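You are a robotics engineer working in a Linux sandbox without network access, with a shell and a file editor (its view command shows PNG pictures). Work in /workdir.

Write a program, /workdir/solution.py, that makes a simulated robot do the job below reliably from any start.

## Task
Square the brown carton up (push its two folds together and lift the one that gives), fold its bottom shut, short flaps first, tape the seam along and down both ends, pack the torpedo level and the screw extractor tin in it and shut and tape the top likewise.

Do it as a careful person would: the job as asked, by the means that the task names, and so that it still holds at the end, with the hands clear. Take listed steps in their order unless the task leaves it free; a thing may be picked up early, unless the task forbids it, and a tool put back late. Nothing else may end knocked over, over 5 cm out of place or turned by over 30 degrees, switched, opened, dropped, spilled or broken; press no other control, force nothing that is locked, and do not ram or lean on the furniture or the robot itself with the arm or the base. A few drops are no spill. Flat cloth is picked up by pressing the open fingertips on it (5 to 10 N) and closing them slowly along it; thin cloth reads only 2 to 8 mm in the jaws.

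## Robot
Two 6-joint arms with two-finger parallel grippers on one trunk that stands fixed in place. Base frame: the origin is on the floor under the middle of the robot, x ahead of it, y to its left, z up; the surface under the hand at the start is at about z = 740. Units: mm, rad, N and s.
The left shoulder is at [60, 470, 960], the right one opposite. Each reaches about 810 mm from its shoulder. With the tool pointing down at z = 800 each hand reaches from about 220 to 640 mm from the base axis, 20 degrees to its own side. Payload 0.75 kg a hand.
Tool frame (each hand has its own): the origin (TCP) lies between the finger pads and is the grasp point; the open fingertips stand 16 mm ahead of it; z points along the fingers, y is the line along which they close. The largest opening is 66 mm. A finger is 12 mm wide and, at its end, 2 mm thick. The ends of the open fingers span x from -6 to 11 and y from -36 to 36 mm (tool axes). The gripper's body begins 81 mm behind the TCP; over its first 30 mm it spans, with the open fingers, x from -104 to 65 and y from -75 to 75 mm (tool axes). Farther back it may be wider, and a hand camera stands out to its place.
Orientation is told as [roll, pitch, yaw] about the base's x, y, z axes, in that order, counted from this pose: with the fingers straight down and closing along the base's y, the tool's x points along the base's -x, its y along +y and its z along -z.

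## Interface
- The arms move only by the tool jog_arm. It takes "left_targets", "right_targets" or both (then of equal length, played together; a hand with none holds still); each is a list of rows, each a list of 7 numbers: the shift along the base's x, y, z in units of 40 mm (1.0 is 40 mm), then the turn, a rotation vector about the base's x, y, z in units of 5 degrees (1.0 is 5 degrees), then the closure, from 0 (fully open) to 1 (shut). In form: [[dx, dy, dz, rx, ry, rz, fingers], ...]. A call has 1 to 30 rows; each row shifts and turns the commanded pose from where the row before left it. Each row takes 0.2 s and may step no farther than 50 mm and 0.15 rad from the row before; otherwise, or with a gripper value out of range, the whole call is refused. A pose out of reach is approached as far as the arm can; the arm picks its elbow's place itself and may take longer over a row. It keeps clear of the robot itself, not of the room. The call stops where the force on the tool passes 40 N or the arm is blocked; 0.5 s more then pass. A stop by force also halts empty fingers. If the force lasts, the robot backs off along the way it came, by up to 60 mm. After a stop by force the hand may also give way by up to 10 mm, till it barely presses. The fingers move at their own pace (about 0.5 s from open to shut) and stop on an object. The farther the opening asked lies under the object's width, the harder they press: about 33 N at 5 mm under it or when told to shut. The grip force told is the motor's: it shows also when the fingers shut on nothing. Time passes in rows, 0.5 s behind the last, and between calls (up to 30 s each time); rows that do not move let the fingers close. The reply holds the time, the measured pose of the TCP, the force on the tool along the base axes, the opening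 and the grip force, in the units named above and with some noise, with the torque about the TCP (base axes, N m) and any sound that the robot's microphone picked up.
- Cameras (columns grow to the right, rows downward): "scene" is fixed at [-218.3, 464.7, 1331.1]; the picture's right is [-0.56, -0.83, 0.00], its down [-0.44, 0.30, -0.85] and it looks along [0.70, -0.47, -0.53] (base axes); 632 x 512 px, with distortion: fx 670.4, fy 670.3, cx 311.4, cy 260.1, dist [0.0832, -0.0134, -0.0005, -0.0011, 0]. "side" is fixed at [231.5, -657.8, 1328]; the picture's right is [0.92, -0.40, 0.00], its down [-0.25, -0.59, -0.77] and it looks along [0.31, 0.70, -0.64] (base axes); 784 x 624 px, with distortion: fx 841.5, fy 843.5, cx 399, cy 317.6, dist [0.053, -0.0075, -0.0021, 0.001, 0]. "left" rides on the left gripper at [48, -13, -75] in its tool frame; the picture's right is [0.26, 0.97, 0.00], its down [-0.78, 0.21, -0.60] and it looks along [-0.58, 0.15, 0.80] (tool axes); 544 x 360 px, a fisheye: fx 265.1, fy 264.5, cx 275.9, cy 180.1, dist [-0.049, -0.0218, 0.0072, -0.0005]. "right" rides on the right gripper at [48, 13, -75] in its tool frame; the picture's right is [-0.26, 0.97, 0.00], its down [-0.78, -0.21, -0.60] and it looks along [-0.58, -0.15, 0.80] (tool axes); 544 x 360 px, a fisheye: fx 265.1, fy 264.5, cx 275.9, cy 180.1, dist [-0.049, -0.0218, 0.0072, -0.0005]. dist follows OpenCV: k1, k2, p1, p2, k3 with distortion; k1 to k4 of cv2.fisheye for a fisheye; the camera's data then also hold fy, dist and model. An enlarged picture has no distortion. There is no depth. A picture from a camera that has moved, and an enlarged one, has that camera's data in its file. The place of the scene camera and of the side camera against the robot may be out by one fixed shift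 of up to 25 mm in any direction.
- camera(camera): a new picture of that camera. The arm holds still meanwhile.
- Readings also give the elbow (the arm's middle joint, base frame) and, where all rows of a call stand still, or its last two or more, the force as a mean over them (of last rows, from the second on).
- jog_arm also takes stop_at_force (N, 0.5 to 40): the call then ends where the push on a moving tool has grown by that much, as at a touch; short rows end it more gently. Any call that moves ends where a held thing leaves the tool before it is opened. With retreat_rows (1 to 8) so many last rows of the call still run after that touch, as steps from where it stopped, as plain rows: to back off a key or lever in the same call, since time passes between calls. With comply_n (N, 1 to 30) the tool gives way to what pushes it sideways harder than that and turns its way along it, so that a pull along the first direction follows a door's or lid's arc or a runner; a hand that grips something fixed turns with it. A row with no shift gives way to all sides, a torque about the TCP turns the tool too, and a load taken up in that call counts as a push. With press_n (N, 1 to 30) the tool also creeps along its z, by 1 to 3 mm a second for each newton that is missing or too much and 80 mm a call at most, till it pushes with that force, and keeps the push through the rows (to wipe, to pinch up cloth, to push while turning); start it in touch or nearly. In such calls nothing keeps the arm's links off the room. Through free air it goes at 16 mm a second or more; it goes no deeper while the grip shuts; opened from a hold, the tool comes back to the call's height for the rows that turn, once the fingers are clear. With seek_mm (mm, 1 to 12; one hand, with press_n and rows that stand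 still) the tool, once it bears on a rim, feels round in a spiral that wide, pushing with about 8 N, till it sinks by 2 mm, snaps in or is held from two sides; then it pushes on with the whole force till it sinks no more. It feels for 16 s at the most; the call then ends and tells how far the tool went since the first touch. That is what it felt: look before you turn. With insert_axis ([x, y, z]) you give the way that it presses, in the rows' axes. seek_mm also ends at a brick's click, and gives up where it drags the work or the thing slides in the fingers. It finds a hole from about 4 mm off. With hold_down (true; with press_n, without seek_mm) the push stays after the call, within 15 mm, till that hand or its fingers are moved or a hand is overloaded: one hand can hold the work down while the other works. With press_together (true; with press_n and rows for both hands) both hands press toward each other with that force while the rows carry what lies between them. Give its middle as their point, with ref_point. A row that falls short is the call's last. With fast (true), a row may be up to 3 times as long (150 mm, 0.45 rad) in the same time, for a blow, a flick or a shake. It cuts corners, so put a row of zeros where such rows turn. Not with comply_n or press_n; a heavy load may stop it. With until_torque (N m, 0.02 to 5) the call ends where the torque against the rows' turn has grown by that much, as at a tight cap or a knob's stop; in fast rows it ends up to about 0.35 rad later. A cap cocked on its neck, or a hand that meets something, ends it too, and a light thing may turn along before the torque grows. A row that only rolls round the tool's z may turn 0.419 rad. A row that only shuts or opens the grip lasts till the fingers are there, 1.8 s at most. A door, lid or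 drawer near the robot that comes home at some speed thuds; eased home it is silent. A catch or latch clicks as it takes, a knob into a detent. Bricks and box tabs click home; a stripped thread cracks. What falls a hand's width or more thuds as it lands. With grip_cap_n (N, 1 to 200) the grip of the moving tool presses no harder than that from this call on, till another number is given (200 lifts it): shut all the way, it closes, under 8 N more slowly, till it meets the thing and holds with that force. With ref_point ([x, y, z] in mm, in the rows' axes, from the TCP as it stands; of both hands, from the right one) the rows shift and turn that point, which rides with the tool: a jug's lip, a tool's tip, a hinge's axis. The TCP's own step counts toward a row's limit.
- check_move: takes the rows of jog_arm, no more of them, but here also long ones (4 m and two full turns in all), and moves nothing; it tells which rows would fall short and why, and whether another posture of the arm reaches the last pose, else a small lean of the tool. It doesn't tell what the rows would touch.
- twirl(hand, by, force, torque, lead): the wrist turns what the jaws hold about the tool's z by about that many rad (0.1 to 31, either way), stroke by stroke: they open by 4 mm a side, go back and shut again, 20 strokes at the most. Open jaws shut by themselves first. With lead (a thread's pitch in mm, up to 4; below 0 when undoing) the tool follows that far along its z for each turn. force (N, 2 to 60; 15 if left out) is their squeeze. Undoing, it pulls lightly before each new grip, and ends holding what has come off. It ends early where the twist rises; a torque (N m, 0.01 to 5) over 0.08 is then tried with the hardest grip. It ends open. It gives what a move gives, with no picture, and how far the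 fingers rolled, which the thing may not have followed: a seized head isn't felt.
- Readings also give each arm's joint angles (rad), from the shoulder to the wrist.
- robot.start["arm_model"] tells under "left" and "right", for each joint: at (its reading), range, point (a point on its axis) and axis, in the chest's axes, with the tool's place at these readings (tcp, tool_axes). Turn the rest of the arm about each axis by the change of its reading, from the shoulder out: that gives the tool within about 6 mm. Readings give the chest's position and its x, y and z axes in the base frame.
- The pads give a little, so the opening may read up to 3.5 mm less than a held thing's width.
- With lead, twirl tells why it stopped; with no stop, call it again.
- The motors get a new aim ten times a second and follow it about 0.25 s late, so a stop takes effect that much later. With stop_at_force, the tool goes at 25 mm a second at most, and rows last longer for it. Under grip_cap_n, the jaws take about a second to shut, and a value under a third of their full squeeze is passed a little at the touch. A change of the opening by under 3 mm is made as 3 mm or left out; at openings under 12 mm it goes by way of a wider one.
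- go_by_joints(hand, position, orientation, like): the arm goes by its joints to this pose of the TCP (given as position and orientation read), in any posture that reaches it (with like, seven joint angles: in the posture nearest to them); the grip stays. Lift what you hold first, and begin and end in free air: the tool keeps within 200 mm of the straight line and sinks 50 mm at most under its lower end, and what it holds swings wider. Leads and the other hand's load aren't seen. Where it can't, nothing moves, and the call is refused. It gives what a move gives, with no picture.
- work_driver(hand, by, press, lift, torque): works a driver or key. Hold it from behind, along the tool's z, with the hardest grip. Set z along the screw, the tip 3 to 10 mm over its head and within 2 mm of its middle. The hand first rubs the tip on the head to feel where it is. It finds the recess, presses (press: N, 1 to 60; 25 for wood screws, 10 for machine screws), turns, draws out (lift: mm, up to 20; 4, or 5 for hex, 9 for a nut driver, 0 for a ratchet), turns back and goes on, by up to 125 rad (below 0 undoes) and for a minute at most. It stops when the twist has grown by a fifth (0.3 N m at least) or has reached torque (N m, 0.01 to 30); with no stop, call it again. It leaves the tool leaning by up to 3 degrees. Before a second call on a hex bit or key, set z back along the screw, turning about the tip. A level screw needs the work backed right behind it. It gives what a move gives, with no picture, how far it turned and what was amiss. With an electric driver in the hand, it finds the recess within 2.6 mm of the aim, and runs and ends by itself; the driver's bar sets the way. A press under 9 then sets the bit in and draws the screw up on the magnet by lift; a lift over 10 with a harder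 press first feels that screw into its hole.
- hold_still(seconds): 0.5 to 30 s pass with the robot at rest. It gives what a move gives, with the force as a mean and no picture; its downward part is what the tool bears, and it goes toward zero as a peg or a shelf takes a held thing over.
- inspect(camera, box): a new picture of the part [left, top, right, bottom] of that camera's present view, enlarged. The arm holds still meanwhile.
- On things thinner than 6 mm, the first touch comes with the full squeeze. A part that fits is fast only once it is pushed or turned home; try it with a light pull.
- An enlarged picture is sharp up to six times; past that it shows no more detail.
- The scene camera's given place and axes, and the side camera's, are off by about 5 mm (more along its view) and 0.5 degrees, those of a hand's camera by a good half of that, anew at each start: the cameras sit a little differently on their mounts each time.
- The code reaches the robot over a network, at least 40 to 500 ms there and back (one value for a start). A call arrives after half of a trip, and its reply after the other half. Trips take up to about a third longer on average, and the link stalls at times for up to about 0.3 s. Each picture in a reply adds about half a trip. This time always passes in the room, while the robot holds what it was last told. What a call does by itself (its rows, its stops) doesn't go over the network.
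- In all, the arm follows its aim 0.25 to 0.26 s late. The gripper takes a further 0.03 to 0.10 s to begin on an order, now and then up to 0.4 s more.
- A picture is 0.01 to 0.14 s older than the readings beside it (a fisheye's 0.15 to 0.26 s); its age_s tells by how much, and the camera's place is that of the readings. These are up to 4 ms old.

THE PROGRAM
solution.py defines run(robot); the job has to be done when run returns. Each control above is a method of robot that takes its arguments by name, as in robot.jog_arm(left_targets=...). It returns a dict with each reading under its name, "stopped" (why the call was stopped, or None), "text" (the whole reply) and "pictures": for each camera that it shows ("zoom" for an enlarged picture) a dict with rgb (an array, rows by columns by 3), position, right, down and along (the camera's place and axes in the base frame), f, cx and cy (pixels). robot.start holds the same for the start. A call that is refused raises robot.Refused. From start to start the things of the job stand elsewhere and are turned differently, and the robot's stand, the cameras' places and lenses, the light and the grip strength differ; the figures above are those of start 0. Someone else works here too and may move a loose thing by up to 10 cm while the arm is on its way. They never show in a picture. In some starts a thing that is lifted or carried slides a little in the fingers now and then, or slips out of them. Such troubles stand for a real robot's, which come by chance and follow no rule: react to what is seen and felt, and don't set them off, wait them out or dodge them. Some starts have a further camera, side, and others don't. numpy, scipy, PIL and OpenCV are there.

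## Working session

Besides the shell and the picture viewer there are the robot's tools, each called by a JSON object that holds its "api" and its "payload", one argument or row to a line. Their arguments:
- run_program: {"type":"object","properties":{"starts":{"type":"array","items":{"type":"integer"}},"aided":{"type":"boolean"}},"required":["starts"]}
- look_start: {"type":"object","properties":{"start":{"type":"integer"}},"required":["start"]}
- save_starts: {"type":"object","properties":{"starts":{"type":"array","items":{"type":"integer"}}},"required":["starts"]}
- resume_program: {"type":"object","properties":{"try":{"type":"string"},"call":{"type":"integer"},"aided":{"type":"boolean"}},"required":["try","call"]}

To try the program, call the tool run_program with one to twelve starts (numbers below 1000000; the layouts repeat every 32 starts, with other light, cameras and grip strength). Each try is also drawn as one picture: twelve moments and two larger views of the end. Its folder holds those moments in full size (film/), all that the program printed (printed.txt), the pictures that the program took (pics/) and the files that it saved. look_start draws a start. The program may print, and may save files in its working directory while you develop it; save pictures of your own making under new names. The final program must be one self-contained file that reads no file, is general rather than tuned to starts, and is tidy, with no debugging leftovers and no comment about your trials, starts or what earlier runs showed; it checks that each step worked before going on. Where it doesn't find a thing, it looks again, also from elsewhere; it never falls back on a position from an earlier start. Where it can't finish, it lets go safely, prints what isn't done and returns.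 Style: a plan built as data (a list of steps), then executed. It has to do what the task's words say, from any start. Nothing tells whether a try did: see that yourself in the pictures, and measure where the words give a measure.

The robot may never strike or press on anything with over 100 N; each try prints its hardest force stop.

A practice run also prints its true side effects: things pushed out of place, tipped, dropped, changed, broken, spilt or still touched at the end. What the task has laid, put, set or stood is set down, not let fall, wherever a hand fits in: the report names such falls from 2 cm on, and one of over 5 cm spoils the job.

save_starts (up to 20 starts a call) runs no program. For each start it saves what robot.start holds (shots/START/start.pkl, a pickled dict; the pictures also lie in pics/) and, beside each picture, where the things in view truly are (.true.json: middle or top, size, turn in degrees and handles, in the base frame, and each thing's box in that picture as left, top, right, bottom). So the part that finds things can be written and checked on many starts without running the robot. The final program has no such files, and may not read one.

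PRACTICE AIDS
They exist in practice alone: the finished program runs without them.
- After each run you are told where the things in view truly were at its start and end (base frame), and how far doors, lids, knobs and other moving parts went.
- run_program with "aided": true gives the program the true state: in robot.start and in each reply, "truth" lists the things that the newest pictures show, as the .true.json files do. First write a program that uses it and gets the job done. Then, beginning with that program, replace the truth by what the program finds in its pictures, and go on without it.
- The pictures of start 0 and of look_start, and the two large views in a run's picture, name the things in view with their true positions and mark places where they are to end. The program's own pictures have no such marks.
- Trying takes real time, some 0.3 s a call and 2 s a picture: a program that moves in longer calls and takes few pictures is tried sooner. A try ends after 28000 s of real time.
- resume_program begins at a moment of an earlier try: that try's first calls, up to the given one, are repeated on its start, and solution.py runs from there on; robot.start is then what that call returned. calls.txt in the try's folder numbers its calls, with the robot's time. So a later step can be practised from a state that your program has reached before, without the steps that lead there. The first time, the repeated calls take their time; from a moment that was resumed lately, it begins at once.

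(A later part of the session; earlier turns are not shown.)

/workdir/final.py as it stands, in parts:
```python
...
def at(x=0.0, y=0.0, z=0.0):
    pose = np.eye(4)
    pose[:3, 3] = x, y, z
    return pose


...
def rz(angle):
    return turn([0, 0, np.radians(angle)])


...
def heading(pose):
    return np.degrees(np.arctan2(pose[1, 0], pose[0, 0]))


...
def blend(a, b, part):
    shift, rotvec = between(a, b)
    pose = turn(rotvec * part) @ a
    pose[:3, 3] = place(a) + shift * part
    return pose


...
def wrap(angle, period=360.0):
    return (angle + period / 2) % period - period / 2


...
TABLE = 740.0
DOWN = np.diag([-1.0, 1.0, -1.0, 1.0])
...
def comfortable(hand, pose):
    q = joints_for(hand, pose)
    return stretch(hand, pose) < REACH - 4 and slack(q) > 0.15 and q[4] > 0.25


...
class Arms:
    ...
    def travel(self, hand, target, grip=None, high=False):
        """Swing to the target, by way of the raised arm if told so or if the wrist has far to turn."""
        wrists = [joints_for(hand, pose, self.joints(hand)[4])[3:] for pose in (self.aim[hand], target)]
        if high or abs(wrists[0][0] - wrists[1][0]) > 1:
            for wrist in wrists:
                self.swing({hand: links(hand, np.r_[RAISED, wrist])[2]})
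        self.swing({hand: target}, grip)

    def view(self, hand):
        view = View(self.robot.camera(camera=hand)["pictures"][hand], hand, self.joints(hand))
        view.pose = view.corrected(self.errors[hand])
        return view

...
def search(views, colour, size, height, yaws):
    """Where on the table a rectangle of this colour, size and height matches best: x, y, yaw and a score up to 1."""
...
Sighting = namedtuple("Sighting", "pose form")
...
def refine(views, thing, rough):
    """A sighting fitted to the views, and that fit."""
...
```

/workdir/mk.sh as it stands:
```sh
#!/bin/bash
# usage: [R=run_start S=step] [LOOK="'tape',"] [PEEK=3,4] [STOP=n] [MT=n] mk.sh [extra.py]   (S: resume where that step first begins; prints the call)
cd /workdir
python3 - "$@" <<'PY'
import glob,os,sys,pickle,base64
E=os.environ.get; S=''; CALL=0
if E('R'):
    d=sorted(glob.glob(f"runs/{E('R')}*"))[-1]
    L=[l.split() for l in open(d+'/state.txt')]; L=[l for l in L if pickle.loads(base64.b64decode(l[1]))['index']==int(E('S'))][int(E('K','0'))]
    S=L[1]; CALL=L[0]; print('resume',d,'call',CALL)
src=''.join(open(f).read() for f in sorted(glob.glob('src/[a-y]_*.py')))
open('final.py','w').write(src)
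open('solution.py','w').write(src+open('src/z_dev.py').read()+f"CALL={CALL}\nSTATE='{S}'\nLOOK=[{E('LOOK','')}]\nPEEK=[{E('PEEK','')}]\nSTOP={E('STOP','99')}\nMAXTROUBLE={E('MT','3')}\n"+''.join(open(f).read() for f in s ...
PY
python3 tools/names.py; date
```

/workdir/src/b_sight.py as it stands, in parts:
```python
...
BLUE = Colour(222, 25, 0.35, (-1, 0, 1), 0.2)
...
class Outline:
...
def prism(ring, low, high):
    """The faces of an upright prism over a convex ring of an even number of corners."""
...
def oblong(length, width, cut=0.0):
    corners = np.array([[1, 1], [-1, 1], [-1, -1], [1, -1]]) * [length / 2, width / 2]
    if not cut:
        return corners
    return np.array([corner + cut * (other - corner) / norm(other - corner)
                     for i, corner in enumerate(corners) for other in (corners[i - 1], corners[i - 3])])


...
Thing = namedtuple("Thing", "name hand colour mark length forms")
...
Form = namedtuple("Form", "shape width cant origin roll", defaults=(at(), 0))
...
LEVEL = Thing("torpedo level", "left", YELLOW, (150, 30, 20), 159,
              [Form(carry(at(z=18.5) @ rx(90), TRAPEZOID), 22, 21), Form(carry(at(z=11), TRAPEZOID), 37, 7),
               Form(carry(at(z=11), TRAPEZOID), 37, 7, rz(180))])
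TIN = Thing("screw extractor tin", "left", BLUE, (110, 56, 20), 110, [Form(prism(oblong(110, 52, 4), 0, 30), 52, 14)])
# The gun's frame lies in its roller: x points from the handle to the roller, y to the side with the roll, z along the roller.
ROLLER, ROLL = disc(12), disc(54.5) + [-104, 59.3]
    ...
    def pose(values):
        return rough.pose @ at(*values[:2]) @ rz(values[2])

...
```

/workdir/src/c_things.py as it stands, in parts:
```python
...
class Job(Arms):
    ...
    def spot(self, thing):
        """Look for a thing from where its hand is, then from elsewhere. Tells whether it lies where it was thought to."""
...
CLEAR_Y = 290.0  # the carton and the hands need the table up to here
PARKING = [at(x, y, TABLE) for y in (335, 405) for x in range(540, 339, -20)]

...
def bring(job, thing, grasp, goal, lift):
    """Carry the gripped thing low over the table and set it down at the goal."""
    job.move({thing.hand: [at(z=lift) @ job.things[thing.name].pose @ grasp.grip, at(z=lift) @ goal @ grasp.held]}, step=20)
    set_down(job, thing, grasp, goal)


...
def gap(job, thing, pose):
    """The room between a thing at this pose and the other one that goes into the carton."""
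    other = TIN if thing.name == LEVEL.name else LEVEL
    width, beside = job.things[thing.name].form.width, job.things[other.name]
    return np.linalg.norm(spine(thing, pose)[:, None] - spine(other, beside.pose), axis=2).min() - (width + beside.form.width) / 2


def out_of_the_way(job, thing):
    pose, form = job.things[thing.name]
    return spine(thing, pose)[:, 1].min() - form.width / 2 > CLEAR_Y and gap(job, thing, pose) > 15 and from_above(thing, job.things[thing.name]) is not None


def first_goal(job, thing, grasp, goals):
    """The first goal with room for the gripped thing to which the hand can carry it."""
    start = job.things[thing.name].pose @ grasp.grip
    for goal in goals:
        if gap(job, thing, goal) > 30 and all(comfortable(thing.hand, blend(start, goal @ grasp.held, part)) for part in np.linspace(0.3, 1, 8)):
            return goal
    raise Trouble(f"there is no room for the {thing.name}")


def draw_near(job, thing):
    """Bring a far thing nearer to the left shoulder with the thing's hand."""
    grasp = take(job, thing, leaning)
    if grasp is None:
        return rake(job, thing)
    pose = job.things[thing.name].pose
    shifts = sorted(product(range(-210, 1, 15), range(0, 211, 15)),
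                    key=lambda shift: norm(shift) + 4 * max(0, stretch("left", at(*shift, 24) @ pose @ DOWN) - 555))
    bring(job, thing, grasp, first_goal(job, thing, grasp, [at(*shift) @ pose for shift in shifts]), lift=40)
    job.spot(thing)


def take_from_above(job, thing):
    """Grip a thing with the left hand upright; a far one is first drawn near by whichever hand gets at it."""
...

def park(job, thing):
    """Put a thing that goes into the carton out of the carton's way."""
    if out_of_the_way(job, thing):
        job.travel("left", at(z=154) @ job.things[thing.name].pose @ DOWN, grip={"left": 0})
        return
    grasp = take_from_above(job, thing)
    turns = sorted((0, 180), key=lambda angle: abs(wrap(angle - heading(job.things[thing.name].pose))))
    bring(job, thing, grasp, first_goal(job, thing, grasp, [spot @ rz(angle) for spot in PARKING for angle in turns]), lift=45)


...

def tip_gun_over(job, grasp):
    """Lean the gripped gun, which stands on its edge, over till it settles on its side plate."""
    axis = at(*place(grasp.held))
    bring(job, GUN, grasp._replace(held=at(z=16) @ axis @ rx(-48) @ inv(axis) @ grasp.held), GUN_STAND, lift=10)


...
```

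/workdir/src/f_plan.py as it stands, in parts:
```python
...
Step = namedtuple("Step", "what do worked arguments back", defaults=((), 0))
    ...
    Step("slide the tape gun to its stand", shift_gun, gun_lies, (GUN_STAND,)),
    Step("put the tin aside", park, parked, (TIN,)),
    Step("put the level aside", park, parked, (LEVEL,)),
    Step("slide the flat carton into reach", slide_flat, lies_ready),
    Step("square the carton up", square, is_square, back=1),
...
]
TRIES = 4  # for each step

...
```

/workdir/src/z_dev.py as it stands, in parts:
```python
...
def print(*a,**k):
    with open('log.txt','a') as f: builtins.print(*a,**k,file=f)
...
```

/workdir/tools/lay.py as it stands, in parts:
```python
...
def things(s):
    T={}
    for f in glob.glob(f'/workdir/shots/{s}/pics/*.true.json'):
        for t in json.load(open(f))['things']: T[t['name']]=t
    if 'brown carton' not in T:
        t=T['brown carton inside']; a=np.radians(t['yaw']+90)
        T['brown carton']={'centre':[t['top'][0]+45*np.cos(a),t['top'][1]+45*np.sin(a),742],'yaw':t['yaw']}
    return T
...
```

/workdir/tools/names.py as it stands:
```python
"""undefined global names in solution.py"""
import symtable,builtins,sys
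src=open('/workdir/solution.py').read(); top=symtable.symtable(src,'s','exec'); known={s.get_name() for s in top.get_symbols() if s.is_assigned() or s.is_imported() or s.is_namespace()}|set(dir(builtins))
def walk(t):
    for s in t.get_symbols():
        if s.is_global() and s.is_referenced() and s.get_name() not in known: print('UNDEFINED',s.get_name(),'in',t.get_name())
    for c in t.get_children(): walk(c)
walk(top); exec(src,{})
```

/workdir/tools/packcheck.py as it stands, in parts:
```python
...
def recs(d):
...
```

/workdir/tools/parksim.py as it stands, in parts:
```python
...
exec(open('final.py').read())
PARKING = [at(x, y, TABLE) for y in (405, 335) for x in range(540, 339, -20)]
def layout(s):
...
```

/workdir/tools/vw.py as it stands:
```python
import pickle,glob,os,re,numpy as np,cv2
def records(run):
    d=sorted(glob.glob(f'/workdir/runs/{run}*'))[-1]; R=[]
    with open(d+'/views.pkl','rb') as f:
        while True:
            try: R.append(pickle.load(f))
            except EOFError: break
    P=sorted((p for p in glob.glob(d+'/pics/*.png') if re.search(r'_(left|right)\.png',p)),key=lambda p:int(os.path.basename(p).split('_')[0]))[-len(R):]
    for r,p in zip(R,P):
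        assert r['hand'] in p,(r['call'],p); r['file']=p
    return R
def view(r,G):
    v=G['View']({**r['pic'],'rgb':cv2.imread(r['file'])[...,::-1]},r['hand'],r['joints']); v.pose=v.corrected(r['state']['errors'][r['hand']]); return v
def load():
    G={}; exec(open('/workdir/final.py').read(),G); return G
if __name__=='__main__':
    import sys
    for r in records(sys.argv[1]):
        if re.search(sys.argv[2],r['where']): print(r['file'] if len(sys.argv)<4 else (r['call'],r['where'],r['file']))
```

```bash
cd /workdir; python3 - <<'E'
import sys
sys.path.insert(0,'tools'); from sub import sub
sub('c_things.py','for y in (335, 405) for x','for y in (405, 335) for x')
sub('c_things.py','''def first_goal(job, thing, grasp, goals):
    """The first goal with room for the gripped thing to which the hand can carry it."""
    start = job.things[thing.name].pose @ grasp.grip
    for goal in goals:
        if gap(job, thing, goal) > 30 and all(comfortable(thing.hand, blend(start, goal @ grasp.held, part)) for part in np.linspace(0.3, 1, 8)):
            return goal
''','''def crosses(job, thing, goal):
    """Whether the thing's way to the goal leads over the other one."""
    gaps = [gap(job, thing, blend(job.things[thing.name].pose, goal, part)) for part in np.linspace(0, 1, 15)]
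    return min(gaps) < min(18, gaps[0] - 3)


def bring_to_first(job, thing, grasp, goals):
    """Bring the gripped thing to the first goal that has room for it and to which the hand can carry it."""
    start = job.things[thing.name].pose @ grasp.grip
    for goal in goals:
        if gap(job, thing, goal) > 30 and all(comfortable(thing.hand, blend(start, goal @ grasp.held, part)) for part in np.linspace(0.3, 1, 8)):
            return bring(job, thing, grasp, goal, lift=80 if crosses(job, thing, goal) else 40)
''')
sub('c_things.py','''    bring(job, thing, grasp, first_goal(job, thing, grasp, [at(*shift) @ pose for shift in shifts]), lift=40)
''','''    bring_to_first(job, thing, grasp, [at(*shift) @ pose for shift in shifts])
''')
s=open('src/c_things.py').read()
a=s.index('def park(job, thing):'); b=s.index('def tip_gun_over')
s=s[:a]+'''def park(job):
    """Put the things that go into the carton out of its way, to the left; the one that lies farther left goes first."""
    for thing in sorted((TIN, LEVEL), key=lambda thing: -job.things[thing.name].pose[1, 3]):
        if out_of_the_way(job, thing):
            job.travel("left", at(z=154) @ job.things[thing.name].pose @ DOWN, grip={"left": 0})
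        else:
            grasp = take_from_above(job, thing)
            turns = sorted((0, 180), key=lambda angle: abs(wrap(angle - heading(job.things[thing.name].pose))))
            goals = [spot @ rz(angle) for spot in PARKING for angle in turns]
            bring_to_first(job, thing, grasp, sorted(goals, key=lambda goal: crosses(job, thing, goal)))
        job.spot(thing)


def parked(job):
    return out_of_the_way(job, TIN) and out_of_the_way(job, LEVEL)


'''+s[b:]
open('src/c_things.py','w').write(s)
sub('f_plan.py','''    Step("put the tin aside", park, parked, (TIN,)),
    Step("put the level aside", park, parked, (LEVEL,)),
''','''    Step("put the tin and the level aside", park, parked),
''')
sub('f_plan.py','TRIES = 4','TRIES = 5')
sub('b_sight.py','''TIN = Thing("screw extractor tin", "left", BLUE, (110, 56, 20), 110, [Form(prism(oblong(110, 52, 4), 0, 30), 52, 14)])''','''TIN = Thing("screw extractor tin", "left", BLUE, (110, 56, 20), 110,
            [Form(prism(oblong(110, 52, 4), 0, 30), 52, 14), Form(prism(oblong(110, 30), 0, 52), 30, 14)])''')
E
./mk.sh; cat tools/packcheck.py | head -30; cat tools/forms2.py; grep -l "start24" -r runs/*/log.txt 2>/dev/null; ls -d runs/*start24; cat src/z_dev.py | cut -c1-200 | head -150
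```

```text
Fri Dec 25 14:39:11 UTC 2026
import sys; sys.path.insert(0,'tools')
import vw,subprocess,numpy as np,glob,pickle,re,os,cv2
from itertools import product
G=vw.load(); globals().update({k:v for k,v in G.items() if not k.startswith('__')})
def recs(d):
    R=[]
    with open(d+'/views.pkl','rb') as f:
        while True:
            try: R.append(pickle.load(f))
            except EOFError: break
    P=sorted((p for p in glob.glob(d+'/pics/*.png') if re.search(r'_(left|right)\.png',p)),key=lambda p:int(os.path.basename(p).split('_')[0]))[-len(R):]
    for r,p in zip(R[-len(P):],P): r['file']=p
    return [r for r in R if 'file' in r]
if __name__=='__main__':
  for d in sorted(sum((glob.glob('runs/%s_*'%k) for k in sys.argv[1:]),[])):
    o=[]
    for r in recs(d):
        if r['where'].endswith('packed:2'):
            v=vw.view(r,G)
            floor = np.array(list(product(np.arange(-80, 81, CELL), np.arange(-116, 117, CELL), [20])))
            px=v.pixels(carry(r['state']['carton'], floor))
            sm=cv2.GaussianBlur(v.rgb,(0,0),1.5)
            R,Gr,B=(v.sample(sm[...,k],px,np.nan)+0.003 for k in range(3))
            ok=~np.isnan(R)&(R+B>0.06); b=(B/R)[ok]; b0=np.median(b)
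            t=[(b>k*b0).sum()*CELL**2/(110*56) for k in (1.8,)]
            l=[(b<k*b0).sum()*CELL**2/(150*30) for k in (0.35,0.42,)]
            inside=''.join(n[-3] if n in r['T'] and abs(carry(inv(r['state']['carton']),r['T'][n]['centre'])[:2]).max()<90 else '-' for n in (TIN.name,LEVEL.name))
            s='%s b0 %.2f t %.2f l %.2f %.2f'%(inside,b0,*t,*l)
            if not o or o[-1][:2]!=inside: o.append(s)
    print(d[5:],' | '.join(o))
import pickle,numpy as np
O=pickle.load(open('dev/forms.pkl','rb'))
I=lambda v:' '.join('%d'%round(x) for x in v)
def ok(v,t): return all(abs(v[4+k]-t[k])<25 for k in (0,2) if t[k]>=0)
n=0
for o in O:
    F=o['F']; a,b,c=ok(F[0][0],o['true']),ok(F[o['bm']][0],o['true']),ok(F[o['bc']][0],o['true'])
    if not(a and b and c) or F[0][1]<0.6 or o['C'][0]<max(o['C'])-0.08:
        n+=1; print(o['d'],o['call'],o['where'][:16],'true',o['true'],int(a),int(b),int(c),'first %.2f/%.2f'%(F[0][1],o['C'][0]),'| merit',I(F[o['bm']][0][4:]),'%.2f/%.2f'%(F[o['bm']][1],o['C'][o['bm']]),'| cov',I(F[o['bc']][0][4:]),'%.2f/%.2f'%(F[o['bc']][1],o['C'][o['bc']]))
print(n,len(O)); 
good=[o['C'][0] for o in O if ok(o['F'][0][0],o['true'])]; print(np.percentile(good,[0,5,25,50,75]).round(2))
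bad=[max([c for f,c in zip(o['F'],o['C']) if not ok(f[0],o['true'])]+[-1])/max(o['C']) for o in O]; print(np.percentile(bad,[50,75,90,95,100]).round(2))
runs/049_start24
runs/050_start24
runs/051_start24
runs/077_start24
runs/079_start24


# ================= dev only
import builtins, time, pickle, base64, sys, traceback
from scipy.optimize import least_squares
np.set_printoptions(precision=2, suppress=True, linewidth=200)
def print(*a,**k):
    with open('log.txt','a') as f: builtins.print(*a,**k,file=f)
def I(v): return '('+' '.join('%d'%round(x) for x in v)+')'
STEPFUNS={f.__name__ for s in PLAN for f in (s.do,s.worked)}|{'take','bring','put_back','release','clamp','gun_in_hand','set_down','tip_gun_over','turn_gun_over','rake'}
def where():
    f=sys._getframe(2); o=[]
    while f:
        if f.f_code.co_name in STEPFUNS: o.append('%s:%d'%(f.f_code.co_name,f.f_lineno-f.f_code.co_firstlineno))
        f=f.f_back
    return '/'.join(o[::-1])
def flat_truth(T):
    L=[(n,q) for n,q in (('front bottom flap',(-93.5,0)),('front top flap',(93.5,0)),('back bottom flap',(-93.5,-169.9)),('back top flap',(93.5,-169.9)),('brown carton',(0,0)),('back wall',(0,-169.9))
    P=np.array([T[n]['centre'][:2] for n,q in L]); Q=np.array([q for n,q in L])
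    return least_squares(lambda p:(Q@rz(p[2])[:2,:2].T+p[:2]-P).ravel(),[400,-100,0]).x
THINGS={T.name:T for T in (LEVEL,TIN,GUN)}
KEEP=('aim','lead','push','grip','point','errors','carton','height','skew','flaps','gun_place','mem','index','cams','heard','tapings','clamping','sure','creased')
class Proxy:
    def __init__(s,r): s.r=r; s.start=r.start; s.Refused=r.Refused; s.calls=CALL
    def jog_arm(s,**k): s.calls+=1; return s.r.jog_arm(**k)
    def camera(s,**k): s.calls+=1; s.last=s.r.camera(**k); return s.last
class Dev(Job):
    def __init__(s,robot):
        super().__init__(Proxy(robot)); s.t0=time.time(); s.T={}; s.ALL={}; s.mem=np.eye(4); s.index=0; s.warn={}; s.cams=list(robot.start.get('pictures',[])); s.aided='truth' in robot.start; s.last=N
        if STATE: s.restore(pickle.loads(base64.b64decode(STATE)))
    def restore(s,d):
        s.__dict__.update(d); s.things={n:t and Sighting(t[0],THINGS[n].forms[t[1]]) for n,t in s.things.items()}; s.load={h:l and Load(THINGS[l[0]],l[1]) for h,l in s.load.items()}
    def state(s):
        d={k:v for k,v in s.__dict__.items() if k in KEEP}
        d['things']={n:t and (t.pose,[i for i,f in enumerate(THINGS[n].forms) if f is t.form][0]) for n,t in s.things.items()}; d['load']={h:l and (l.thing.name,l.taken_at) for h,l in s.load.items()}
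        return d
    def dump(s):
        with open('state.txt','a') as f: f.write('%d %s\n'%(s.robot.calls,base64.b64encode(pickle.dumps(s.state())).decode()))
    def rows(s,h,beats):
        Q=np.array([joints_for(h,p,s.joints(h)[4]) for p in [s.aim[h]]+[b[0] for b in beats]]); far=max(stretch(h,b[0]) for b in beats)-REACH
        if far>2: s.warn[h+' beyond']=round(far)
        q=min(Q,key=slack)
        if slack(q)<0.03: s.warn[h+' limit']=I(np.degrees(q))
        if np.abs(np.diff(Q,axis=0)).max()>0.5: s.warn[h+' jump']=I(np.degrees(Q[0]))+I(np.degrees(Q[-1]))
        return super().rows(h,beats)
    def move(s,paths,**kw):
        w=where()
        try: super().move(paths,**kw)
        finally:
            o='m %s #%d'%(w,s.robot.calls)
            for h,p in paths.items():
                d,r=between(p[-1] if isinstance(p,list) else p,s.pose(h))
                o+=' | %s%s e%s%s F%s w%.0f'%(h[0],I(place(s.pose(h))),I(d),I(np.degrees(r)) if norm(r)>0.05 else '',I(s.reply[h+'_force']),s.width(h))
            ex=[l for l in s.reply['text'].split('\n') if l and not l.startswith(('time_s','left_','right_','chest','left joints','right joints','stops so far'))]
            print(o+''.join(' TEXT '+l[:110] for l in ex)+(' WARN %s'%s.warn if s.warn else '')); s.warn={}
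        if s.aided and any(n in w for n in LOOK): s.outside()
    def truth(s,r): s.T={t['name'].replace('brown carton ','').replace('red ',''):t for t in r.get('truth',[])}; s.ALL.update(s.T)
    def outside(s,c='side'):
        r=s.robot.camera(camera=c if c in s.cams else 'scene'); s.truth(r); s.st()
    def view(s,h):
        v=super().view(h); s.truth(s.robot.last)
        with open('views.pkl','ab') as f: pickle.dump(dict(call=s.robot.calls,where=where(),hand=h,pic={k:x for k,x in s.robot.last['pictures'][h].items() if k!='rgb'},joints=v.joints,state=s.state(),
        return v
    def true_carton(s):
        T=s.T
        if s.height==LYING:
            if s.skew>80 and 'back wall' in T: p=flat_truth(T); return s.mem@at(*p[:2],TABLE)@rz(p[2])
            if 'brown carton' in T: c=T['brown carton']; return s.mem@at(*c['centre'][:2],TABLE)@rz(c['yaw']+90)
        elif 'left wall' in T and 'right wall' in T:
            l=np.array(T['left wall']['centre']); r=np.array(T['right wall']['centre']); d=(l-r)*np.sign((l-r)@s.carton[:3,1])
            return s.mem@at(*((l+r)/2)[:2],TABLE)@rz(np.degrees(np.arctan2(-d[0],d[1])))
    def true_gun(s):
        g=s.T.get('tape gun')
        if not g or not s.load['right']: return None
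        c=carry(s.mem,g['centre']); d=carry(s.mem,g['handles'][0])-c; N=s.pose('right')@inv(on_handle(50))
        def pose(r): P=turn(r)@N; P[:3,3]=c-P[:3,:3]@[-141.5,50.5,0]; return P
        def res(r): P=pose(r); return [*(P[:3,:3]@[-93.9,-17.7,0]-d),np.degrees(np.arccos(P[2,2]))-g['tilt'],*(r*5)]
        return pose(least_squares(res,np.zeros(3)).x)
    def st(s):
        T=s.T
        if not T or s.carton is None: return
        P=s.true_carton(); w=T.get('left wall') or T.get('right wall'); c=T.get('brown carton')
        o='   true '+('%s %.0f'%(I(place(P)[:2]),heading(P)) if P is not None else '?')+(' z%d tilt %d'%(c['centre'][2],c['tilt']) if c else '')+' wall %s'%(w and round(w['now']))
        for e in ('bottom','top'): o+=' %s '%e+' '.join('%d'%round(T[f'{n} {e} flap']['now']) if f'{n} {e} flap' in T else '?' for n in ('left','right','front','back'))
        G=s.true_gun()
        if G is not None and G[2,3]>800:
            D=inv(s.pose('right')@inv(on_handle(50)))@G; Q=inv((s.carton if P is None else P)@at(z=s.height+6))@G
            o+=' | inhand %s%s roller %s lean %.0f side %.0f steer %.0f'%(I(place(D)),I(np.degrees(between(np.eye(4),D)[1])),I(place(Q)),np.degrees(np.arctan2(-Q[1,0],-Q[2,0])),np.degrees(np.arcsin(-Q
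        print(o+' #%d'%s.robot.calls)
    def see_carton(s,views):
        FITS.clear(); ok=super().see_carton(views); C=[coverage(views,placed_carton(s.height,*f.values)) for f in FITS]; k=int(np.argmax([c+f.share/3 for c,f in zip(C,FITS)])); f=FITS[k]
        print('  see %s %s share %.2f %s n %d cov %.2f%s%s'%(where(),I(f.values),f.share,f.shares,f.count,C[k],' RUMMAGED %.2f/%.2f'%(FITS[0].share,C[0]) if len(FITS)>1 else '','' if ok else ' UNSEEN'
FITS=[]; _fit=fit; _find=find; _refine=refine; _inhand=gun_in_hand; JOB=None
def fit(*a,**k):
    f=_fit(*a,**k); FITS.append(f)
    if len(f.values)>20: print('  cal %s share %.2f min %.2f'%(f.values[:3],f.share,f.shares.min()))
    return f
def versus(thing,got):
    t=JOB.T.get(thing.name)
    if got is None or t is None: return 'found %s in view %s'%(got is not None,t is not None)
    D=inv(JOB.mem@at(*t['centre'][:2],TABLE)@rz(t['yaw'])@(at(141.5,-50.5) if thing is GUN else at()))@got.pose
    return 'err %s %.1f tilt %s'%(I(place(D)[:2]),wrap(heading(D),180),t['tilt'])
def find(views,thing):
    if len(views)>2 and JOB.ALL: p=flat_truth(JOB.ALL); JOB.mem=JOB.carton@inv(at(*p[:2],TABLE)@rz(p[2])); JOB.T=JOB.ALL
    FITS.clear(); got=_find(views,thing)
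    print('  find',thing.name[-5:],got and '%s %.0f w%d'%(I(place(got.pose)[:2]),heading(got.pose),got.form.width),['%.2f/%d'%(f.share,f.count) for f in FITS],versus(thing,got)); return got
def refine(views,thing,rough):
    got,f=_refine(views,thing,rough)
    if sys._getframe(1).f_code.co_name=='take': print('  again',thing.name[-5:],I(f.values),'%.2f/%d'%(f.share,f.count),versus(thing,got))
    return got,f
def gun_in_hand(job):
    FITS.clear(); held=_inhand(job); f=max(FITS,key=merit); D=on_handle(50)@inv(held)
    print('  gun %s %.2f/%d -> inhand %s%s'%(I(f.values),f.share,f.count,I(place(D)),I(np.degrees(between(np.eye(4),D)[1])))); job.st(); return held
_shows=tape_shows
def tape_shows(view,rim,strip):
    r=_shows(view,rim,strip); print('  tape',view.hand,''.join('#' if x else '.' for x in r)); return r
class Halt(BaseException): pass
def traced(i,step):
    def do(job,*a):
        job.index=i; job.dump()
        if i>=STOP: raise Halt
        print('STEP %d %s t=%.0f/%.0f'%(i,step.what,job.reply['time_s'],time.time()-job.t0)); return watch(step.do,job,a)
    def worked(job,*a):
        ok=watch(step.worked,job,a)
        if not ok: job.troubles+=1; print('CHECK FAILED')
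        if job.aided and (not ok or i in PEEK): job.outside()
        if job.troubles>MAXTROUBLE: raise Halt
        return ok
    def watch(f,job,a):
        try: return f(job,*a)
        except Trouble as e:
            job.troubles+=1; print('TROUBLE',str(e)[:120]); job.outside()
            if job.troubles>MAXTROUBLE: raise Halt
            raise
    return step._replace(do=do,worked=worked)
def run(robot):
    global JOB
    JOB=Dev(robot); PLAN[:]=[traced(i,s) for i,s in enumerate(PLAN)]
    try: execute(JOB,JOB.index)
    except Halt: print('HALT')
    except Exception: print('CRASH',traceback.format_exc()[-900:])
    print('END t=%.0f/%.0f troubles %d'%(JOB.reply['time_s'],time.time()-JOB.t0,JOB.troubles))
```

```bash
cd /workdir; cat > /tmp/tinf.py <<'E'
import sys; sys.path.insert(0,'tools')
from packcheck import *
import packcheck
out=[]
for d in sorted(glob.glob('runs/08[478]_*')+glob.glob('runs/090_*')):
    for r in recs(d):
        t=r['T'].get(TIN.name)
        if not t or not re.search(r'park|take',r['where']) or 'gun' in r['where']: continue
        if r['where'].endswith('take:16') : continue
        v=vw.view(r,G)
        x,y,yaw,score=search([v],BLUE,TIN.mark[:2],TIN.mark[2],range(-90,90,6))
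        if score<=0.25: continue
        W=[]
        for form in TIN.forms:
            s,f=refine([v],TIN,Sighting(at(x,y,TABLE)@rz(yaw),form)); W.append((f.count*np.sqrt(f.share),f.share,f.count))
        out.append((W[1][0]/max(W[0][0],1e-6),t['tilt'],d[5:],r['call'],r['where'],np.round(W,2).tolist()))
out.sort(reverse=True)
print(len(out))
for o in out[:16]: print(o)
print([o for o in out if o[1]>45])
E
python3 /tmp/tinf.py 2>&1 | cut -c1-900; python3 - <<'E'
import json,glob
for s in (24,21):
  o={}
  for f in glob.glob(f'/workdir/shots/{s}/pics/*.true.json'):
    for t in json.load(open(f))['things']:
        if 'level' in t['name'] or 'tin' in t['name']: o[t['name']]=(t['centre'],t['yaw'])
  print(s,o)
E
```

```text
462
(np.float64(1341640.786499874), 0, '087_start11', 362, 'park:5/take:10', [[0.0, 0.0, 0.0], [1.34, 0.2, 3.0]])
(np.float64(666666.6666666666), 0, '084_start12', 67, 'park:5/take:17', [[0.0, 0.0, 0.0], [0.67, 0.11, 2.0]])
(np.float64(235702.26039551586), 0, '084_start27', 74, 'park:5', [[0.0, 0.0, 0.0], [0.24, 0.06, 1.0]])
(np.float64(6.434283176858165), 0, '087_start11', 320, 'park:5/take:10', [[0.21, 0.04, 1.0], [1.34, 0.2, 3.0]])
(np.float64(4.653095743695803), 90, '090_start18', 108, 'park:5/take:10', [[4.26, 0.18, 10.0], [19.84, 0.54, 27.0]])
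(np.float64(1.8793554065652531), 0, '087_start17', 63, 'parked:1', [[6.2, 0.27, 12.0], [11.65, 0.42, 18.0]])
(np.float64(1.784970914773398), 0, '087_start13', 334, 'pack:6/take:10', [[6.26, 0.32, 11.0], [11.17, 0.64, 14.0]])
(np.float64(1.673221021172338), 90, '090_start18', 64, 'parked:1', [[13.09, 0.48, 19.0], [21.91, 0.66, 27.0]])
(np.float64(1.6268389404829247), 90, '090_start18', 69, 'park:5/take:10', [[24.15, 0.45, 36.0], [39.29, 0.88, 42.0]])
(np.float64(1.6180213203147211), 90, '090_start18', 71, 'park:5/take:10', [[9.78, 0.3, 18.0], [15.82, 0.57, 21.0]])
(np.float64(1.5191090506255003), 0, '087_start13', 305, 'pack:6/take:10', [[0.52, 0.07, 2.0], [0.78, 0.15, 2.0]])
(np.float64(1.3361995858902715), 90, '090_start18', 96, 'park:5/take:10', [[16.0, 0.41, 25.0], [21.39, 0.58, 28.0]])
(np.float64(1.3258272511265312), 0, '087_start13', 358, 'pack:6/take:10', [[7.6, 0.34, 13.0], [10.08, 0.52, 14.0]])
(np.float64(1.2938729237669144), 0, '084_start27', 87, 'parked:1', [[10.67, 0.44, 16.0], [13.8, 0.48, 20.0]])
(np.float64(1.2669898018116548), 90, '090_start18', 84, 'park:5/take:10', [[11.45, 0.33, 20.0], [14.51, 0.53, 20.0]])
(np.float64(1.260709932888498), 0, '084_start17', 59, 'parked:1', [[9.24, 0.33, 16.0], [11.65, 0.42, 18.0]])
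[(np.float64(4.653095743695803), 90, '090_start18', 108, 'park:5/take:10', [[4.26, 0.18, 10.0], [19.84, 0.54, 27.0]]), (np.float64(1.673221021172338), 90, '090_start18', 64, 'parked:1', [[13.09, 0.48, 19.0], [21.91, 0.66, 27.0]]), (np.float64(1.6268389404829247), 90, '090_start18', 69, 'park:5/take:10', [[24.15, 0.45, 36.0], [39.29, 0.88, 42.0]]), (np.float64(1.6180213203147211), 90, '090_start18', 71, 'park:5/take:10', [[9.78, 0.3, 18.0], [15.82, 0.57, 21.0]]), (np.float64(1.3361995858902715), 90, '090_start18', 96, 'park:5/take:10', [[16.0, 0.41, 25.0], [21.39, 0.58, 28.0]]), (np.float64(1.2669898018116548), 90, '090_start18', 84, 'park:5/take:10', [[11.45, 0.33, 20.0], [14.51, 0.53, 20.0]]), (np.float64(0.5533149859566525), 90, '090_start18', 66, 'park:5/take:10', [[20.55, 0.68, 25.0], [11.37, 0.45, 17.0]])]
24 {'torpedo level': ([654.0, 104.0, 759.0], -88.0), 'screw extractor tin': ([353.0, 1.0, 755.0], -172.0)}
21 {'torpedo level': ([442.0, 96.0, 759.0], -139.0), 'screw extractor tin': ([603.0, 137.0, 755.0], -19.0)}
```

```bash
cd /workdir; STOP=3 MT=5 ./mk.sh
```

```text
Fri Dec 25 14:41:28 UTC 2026
```

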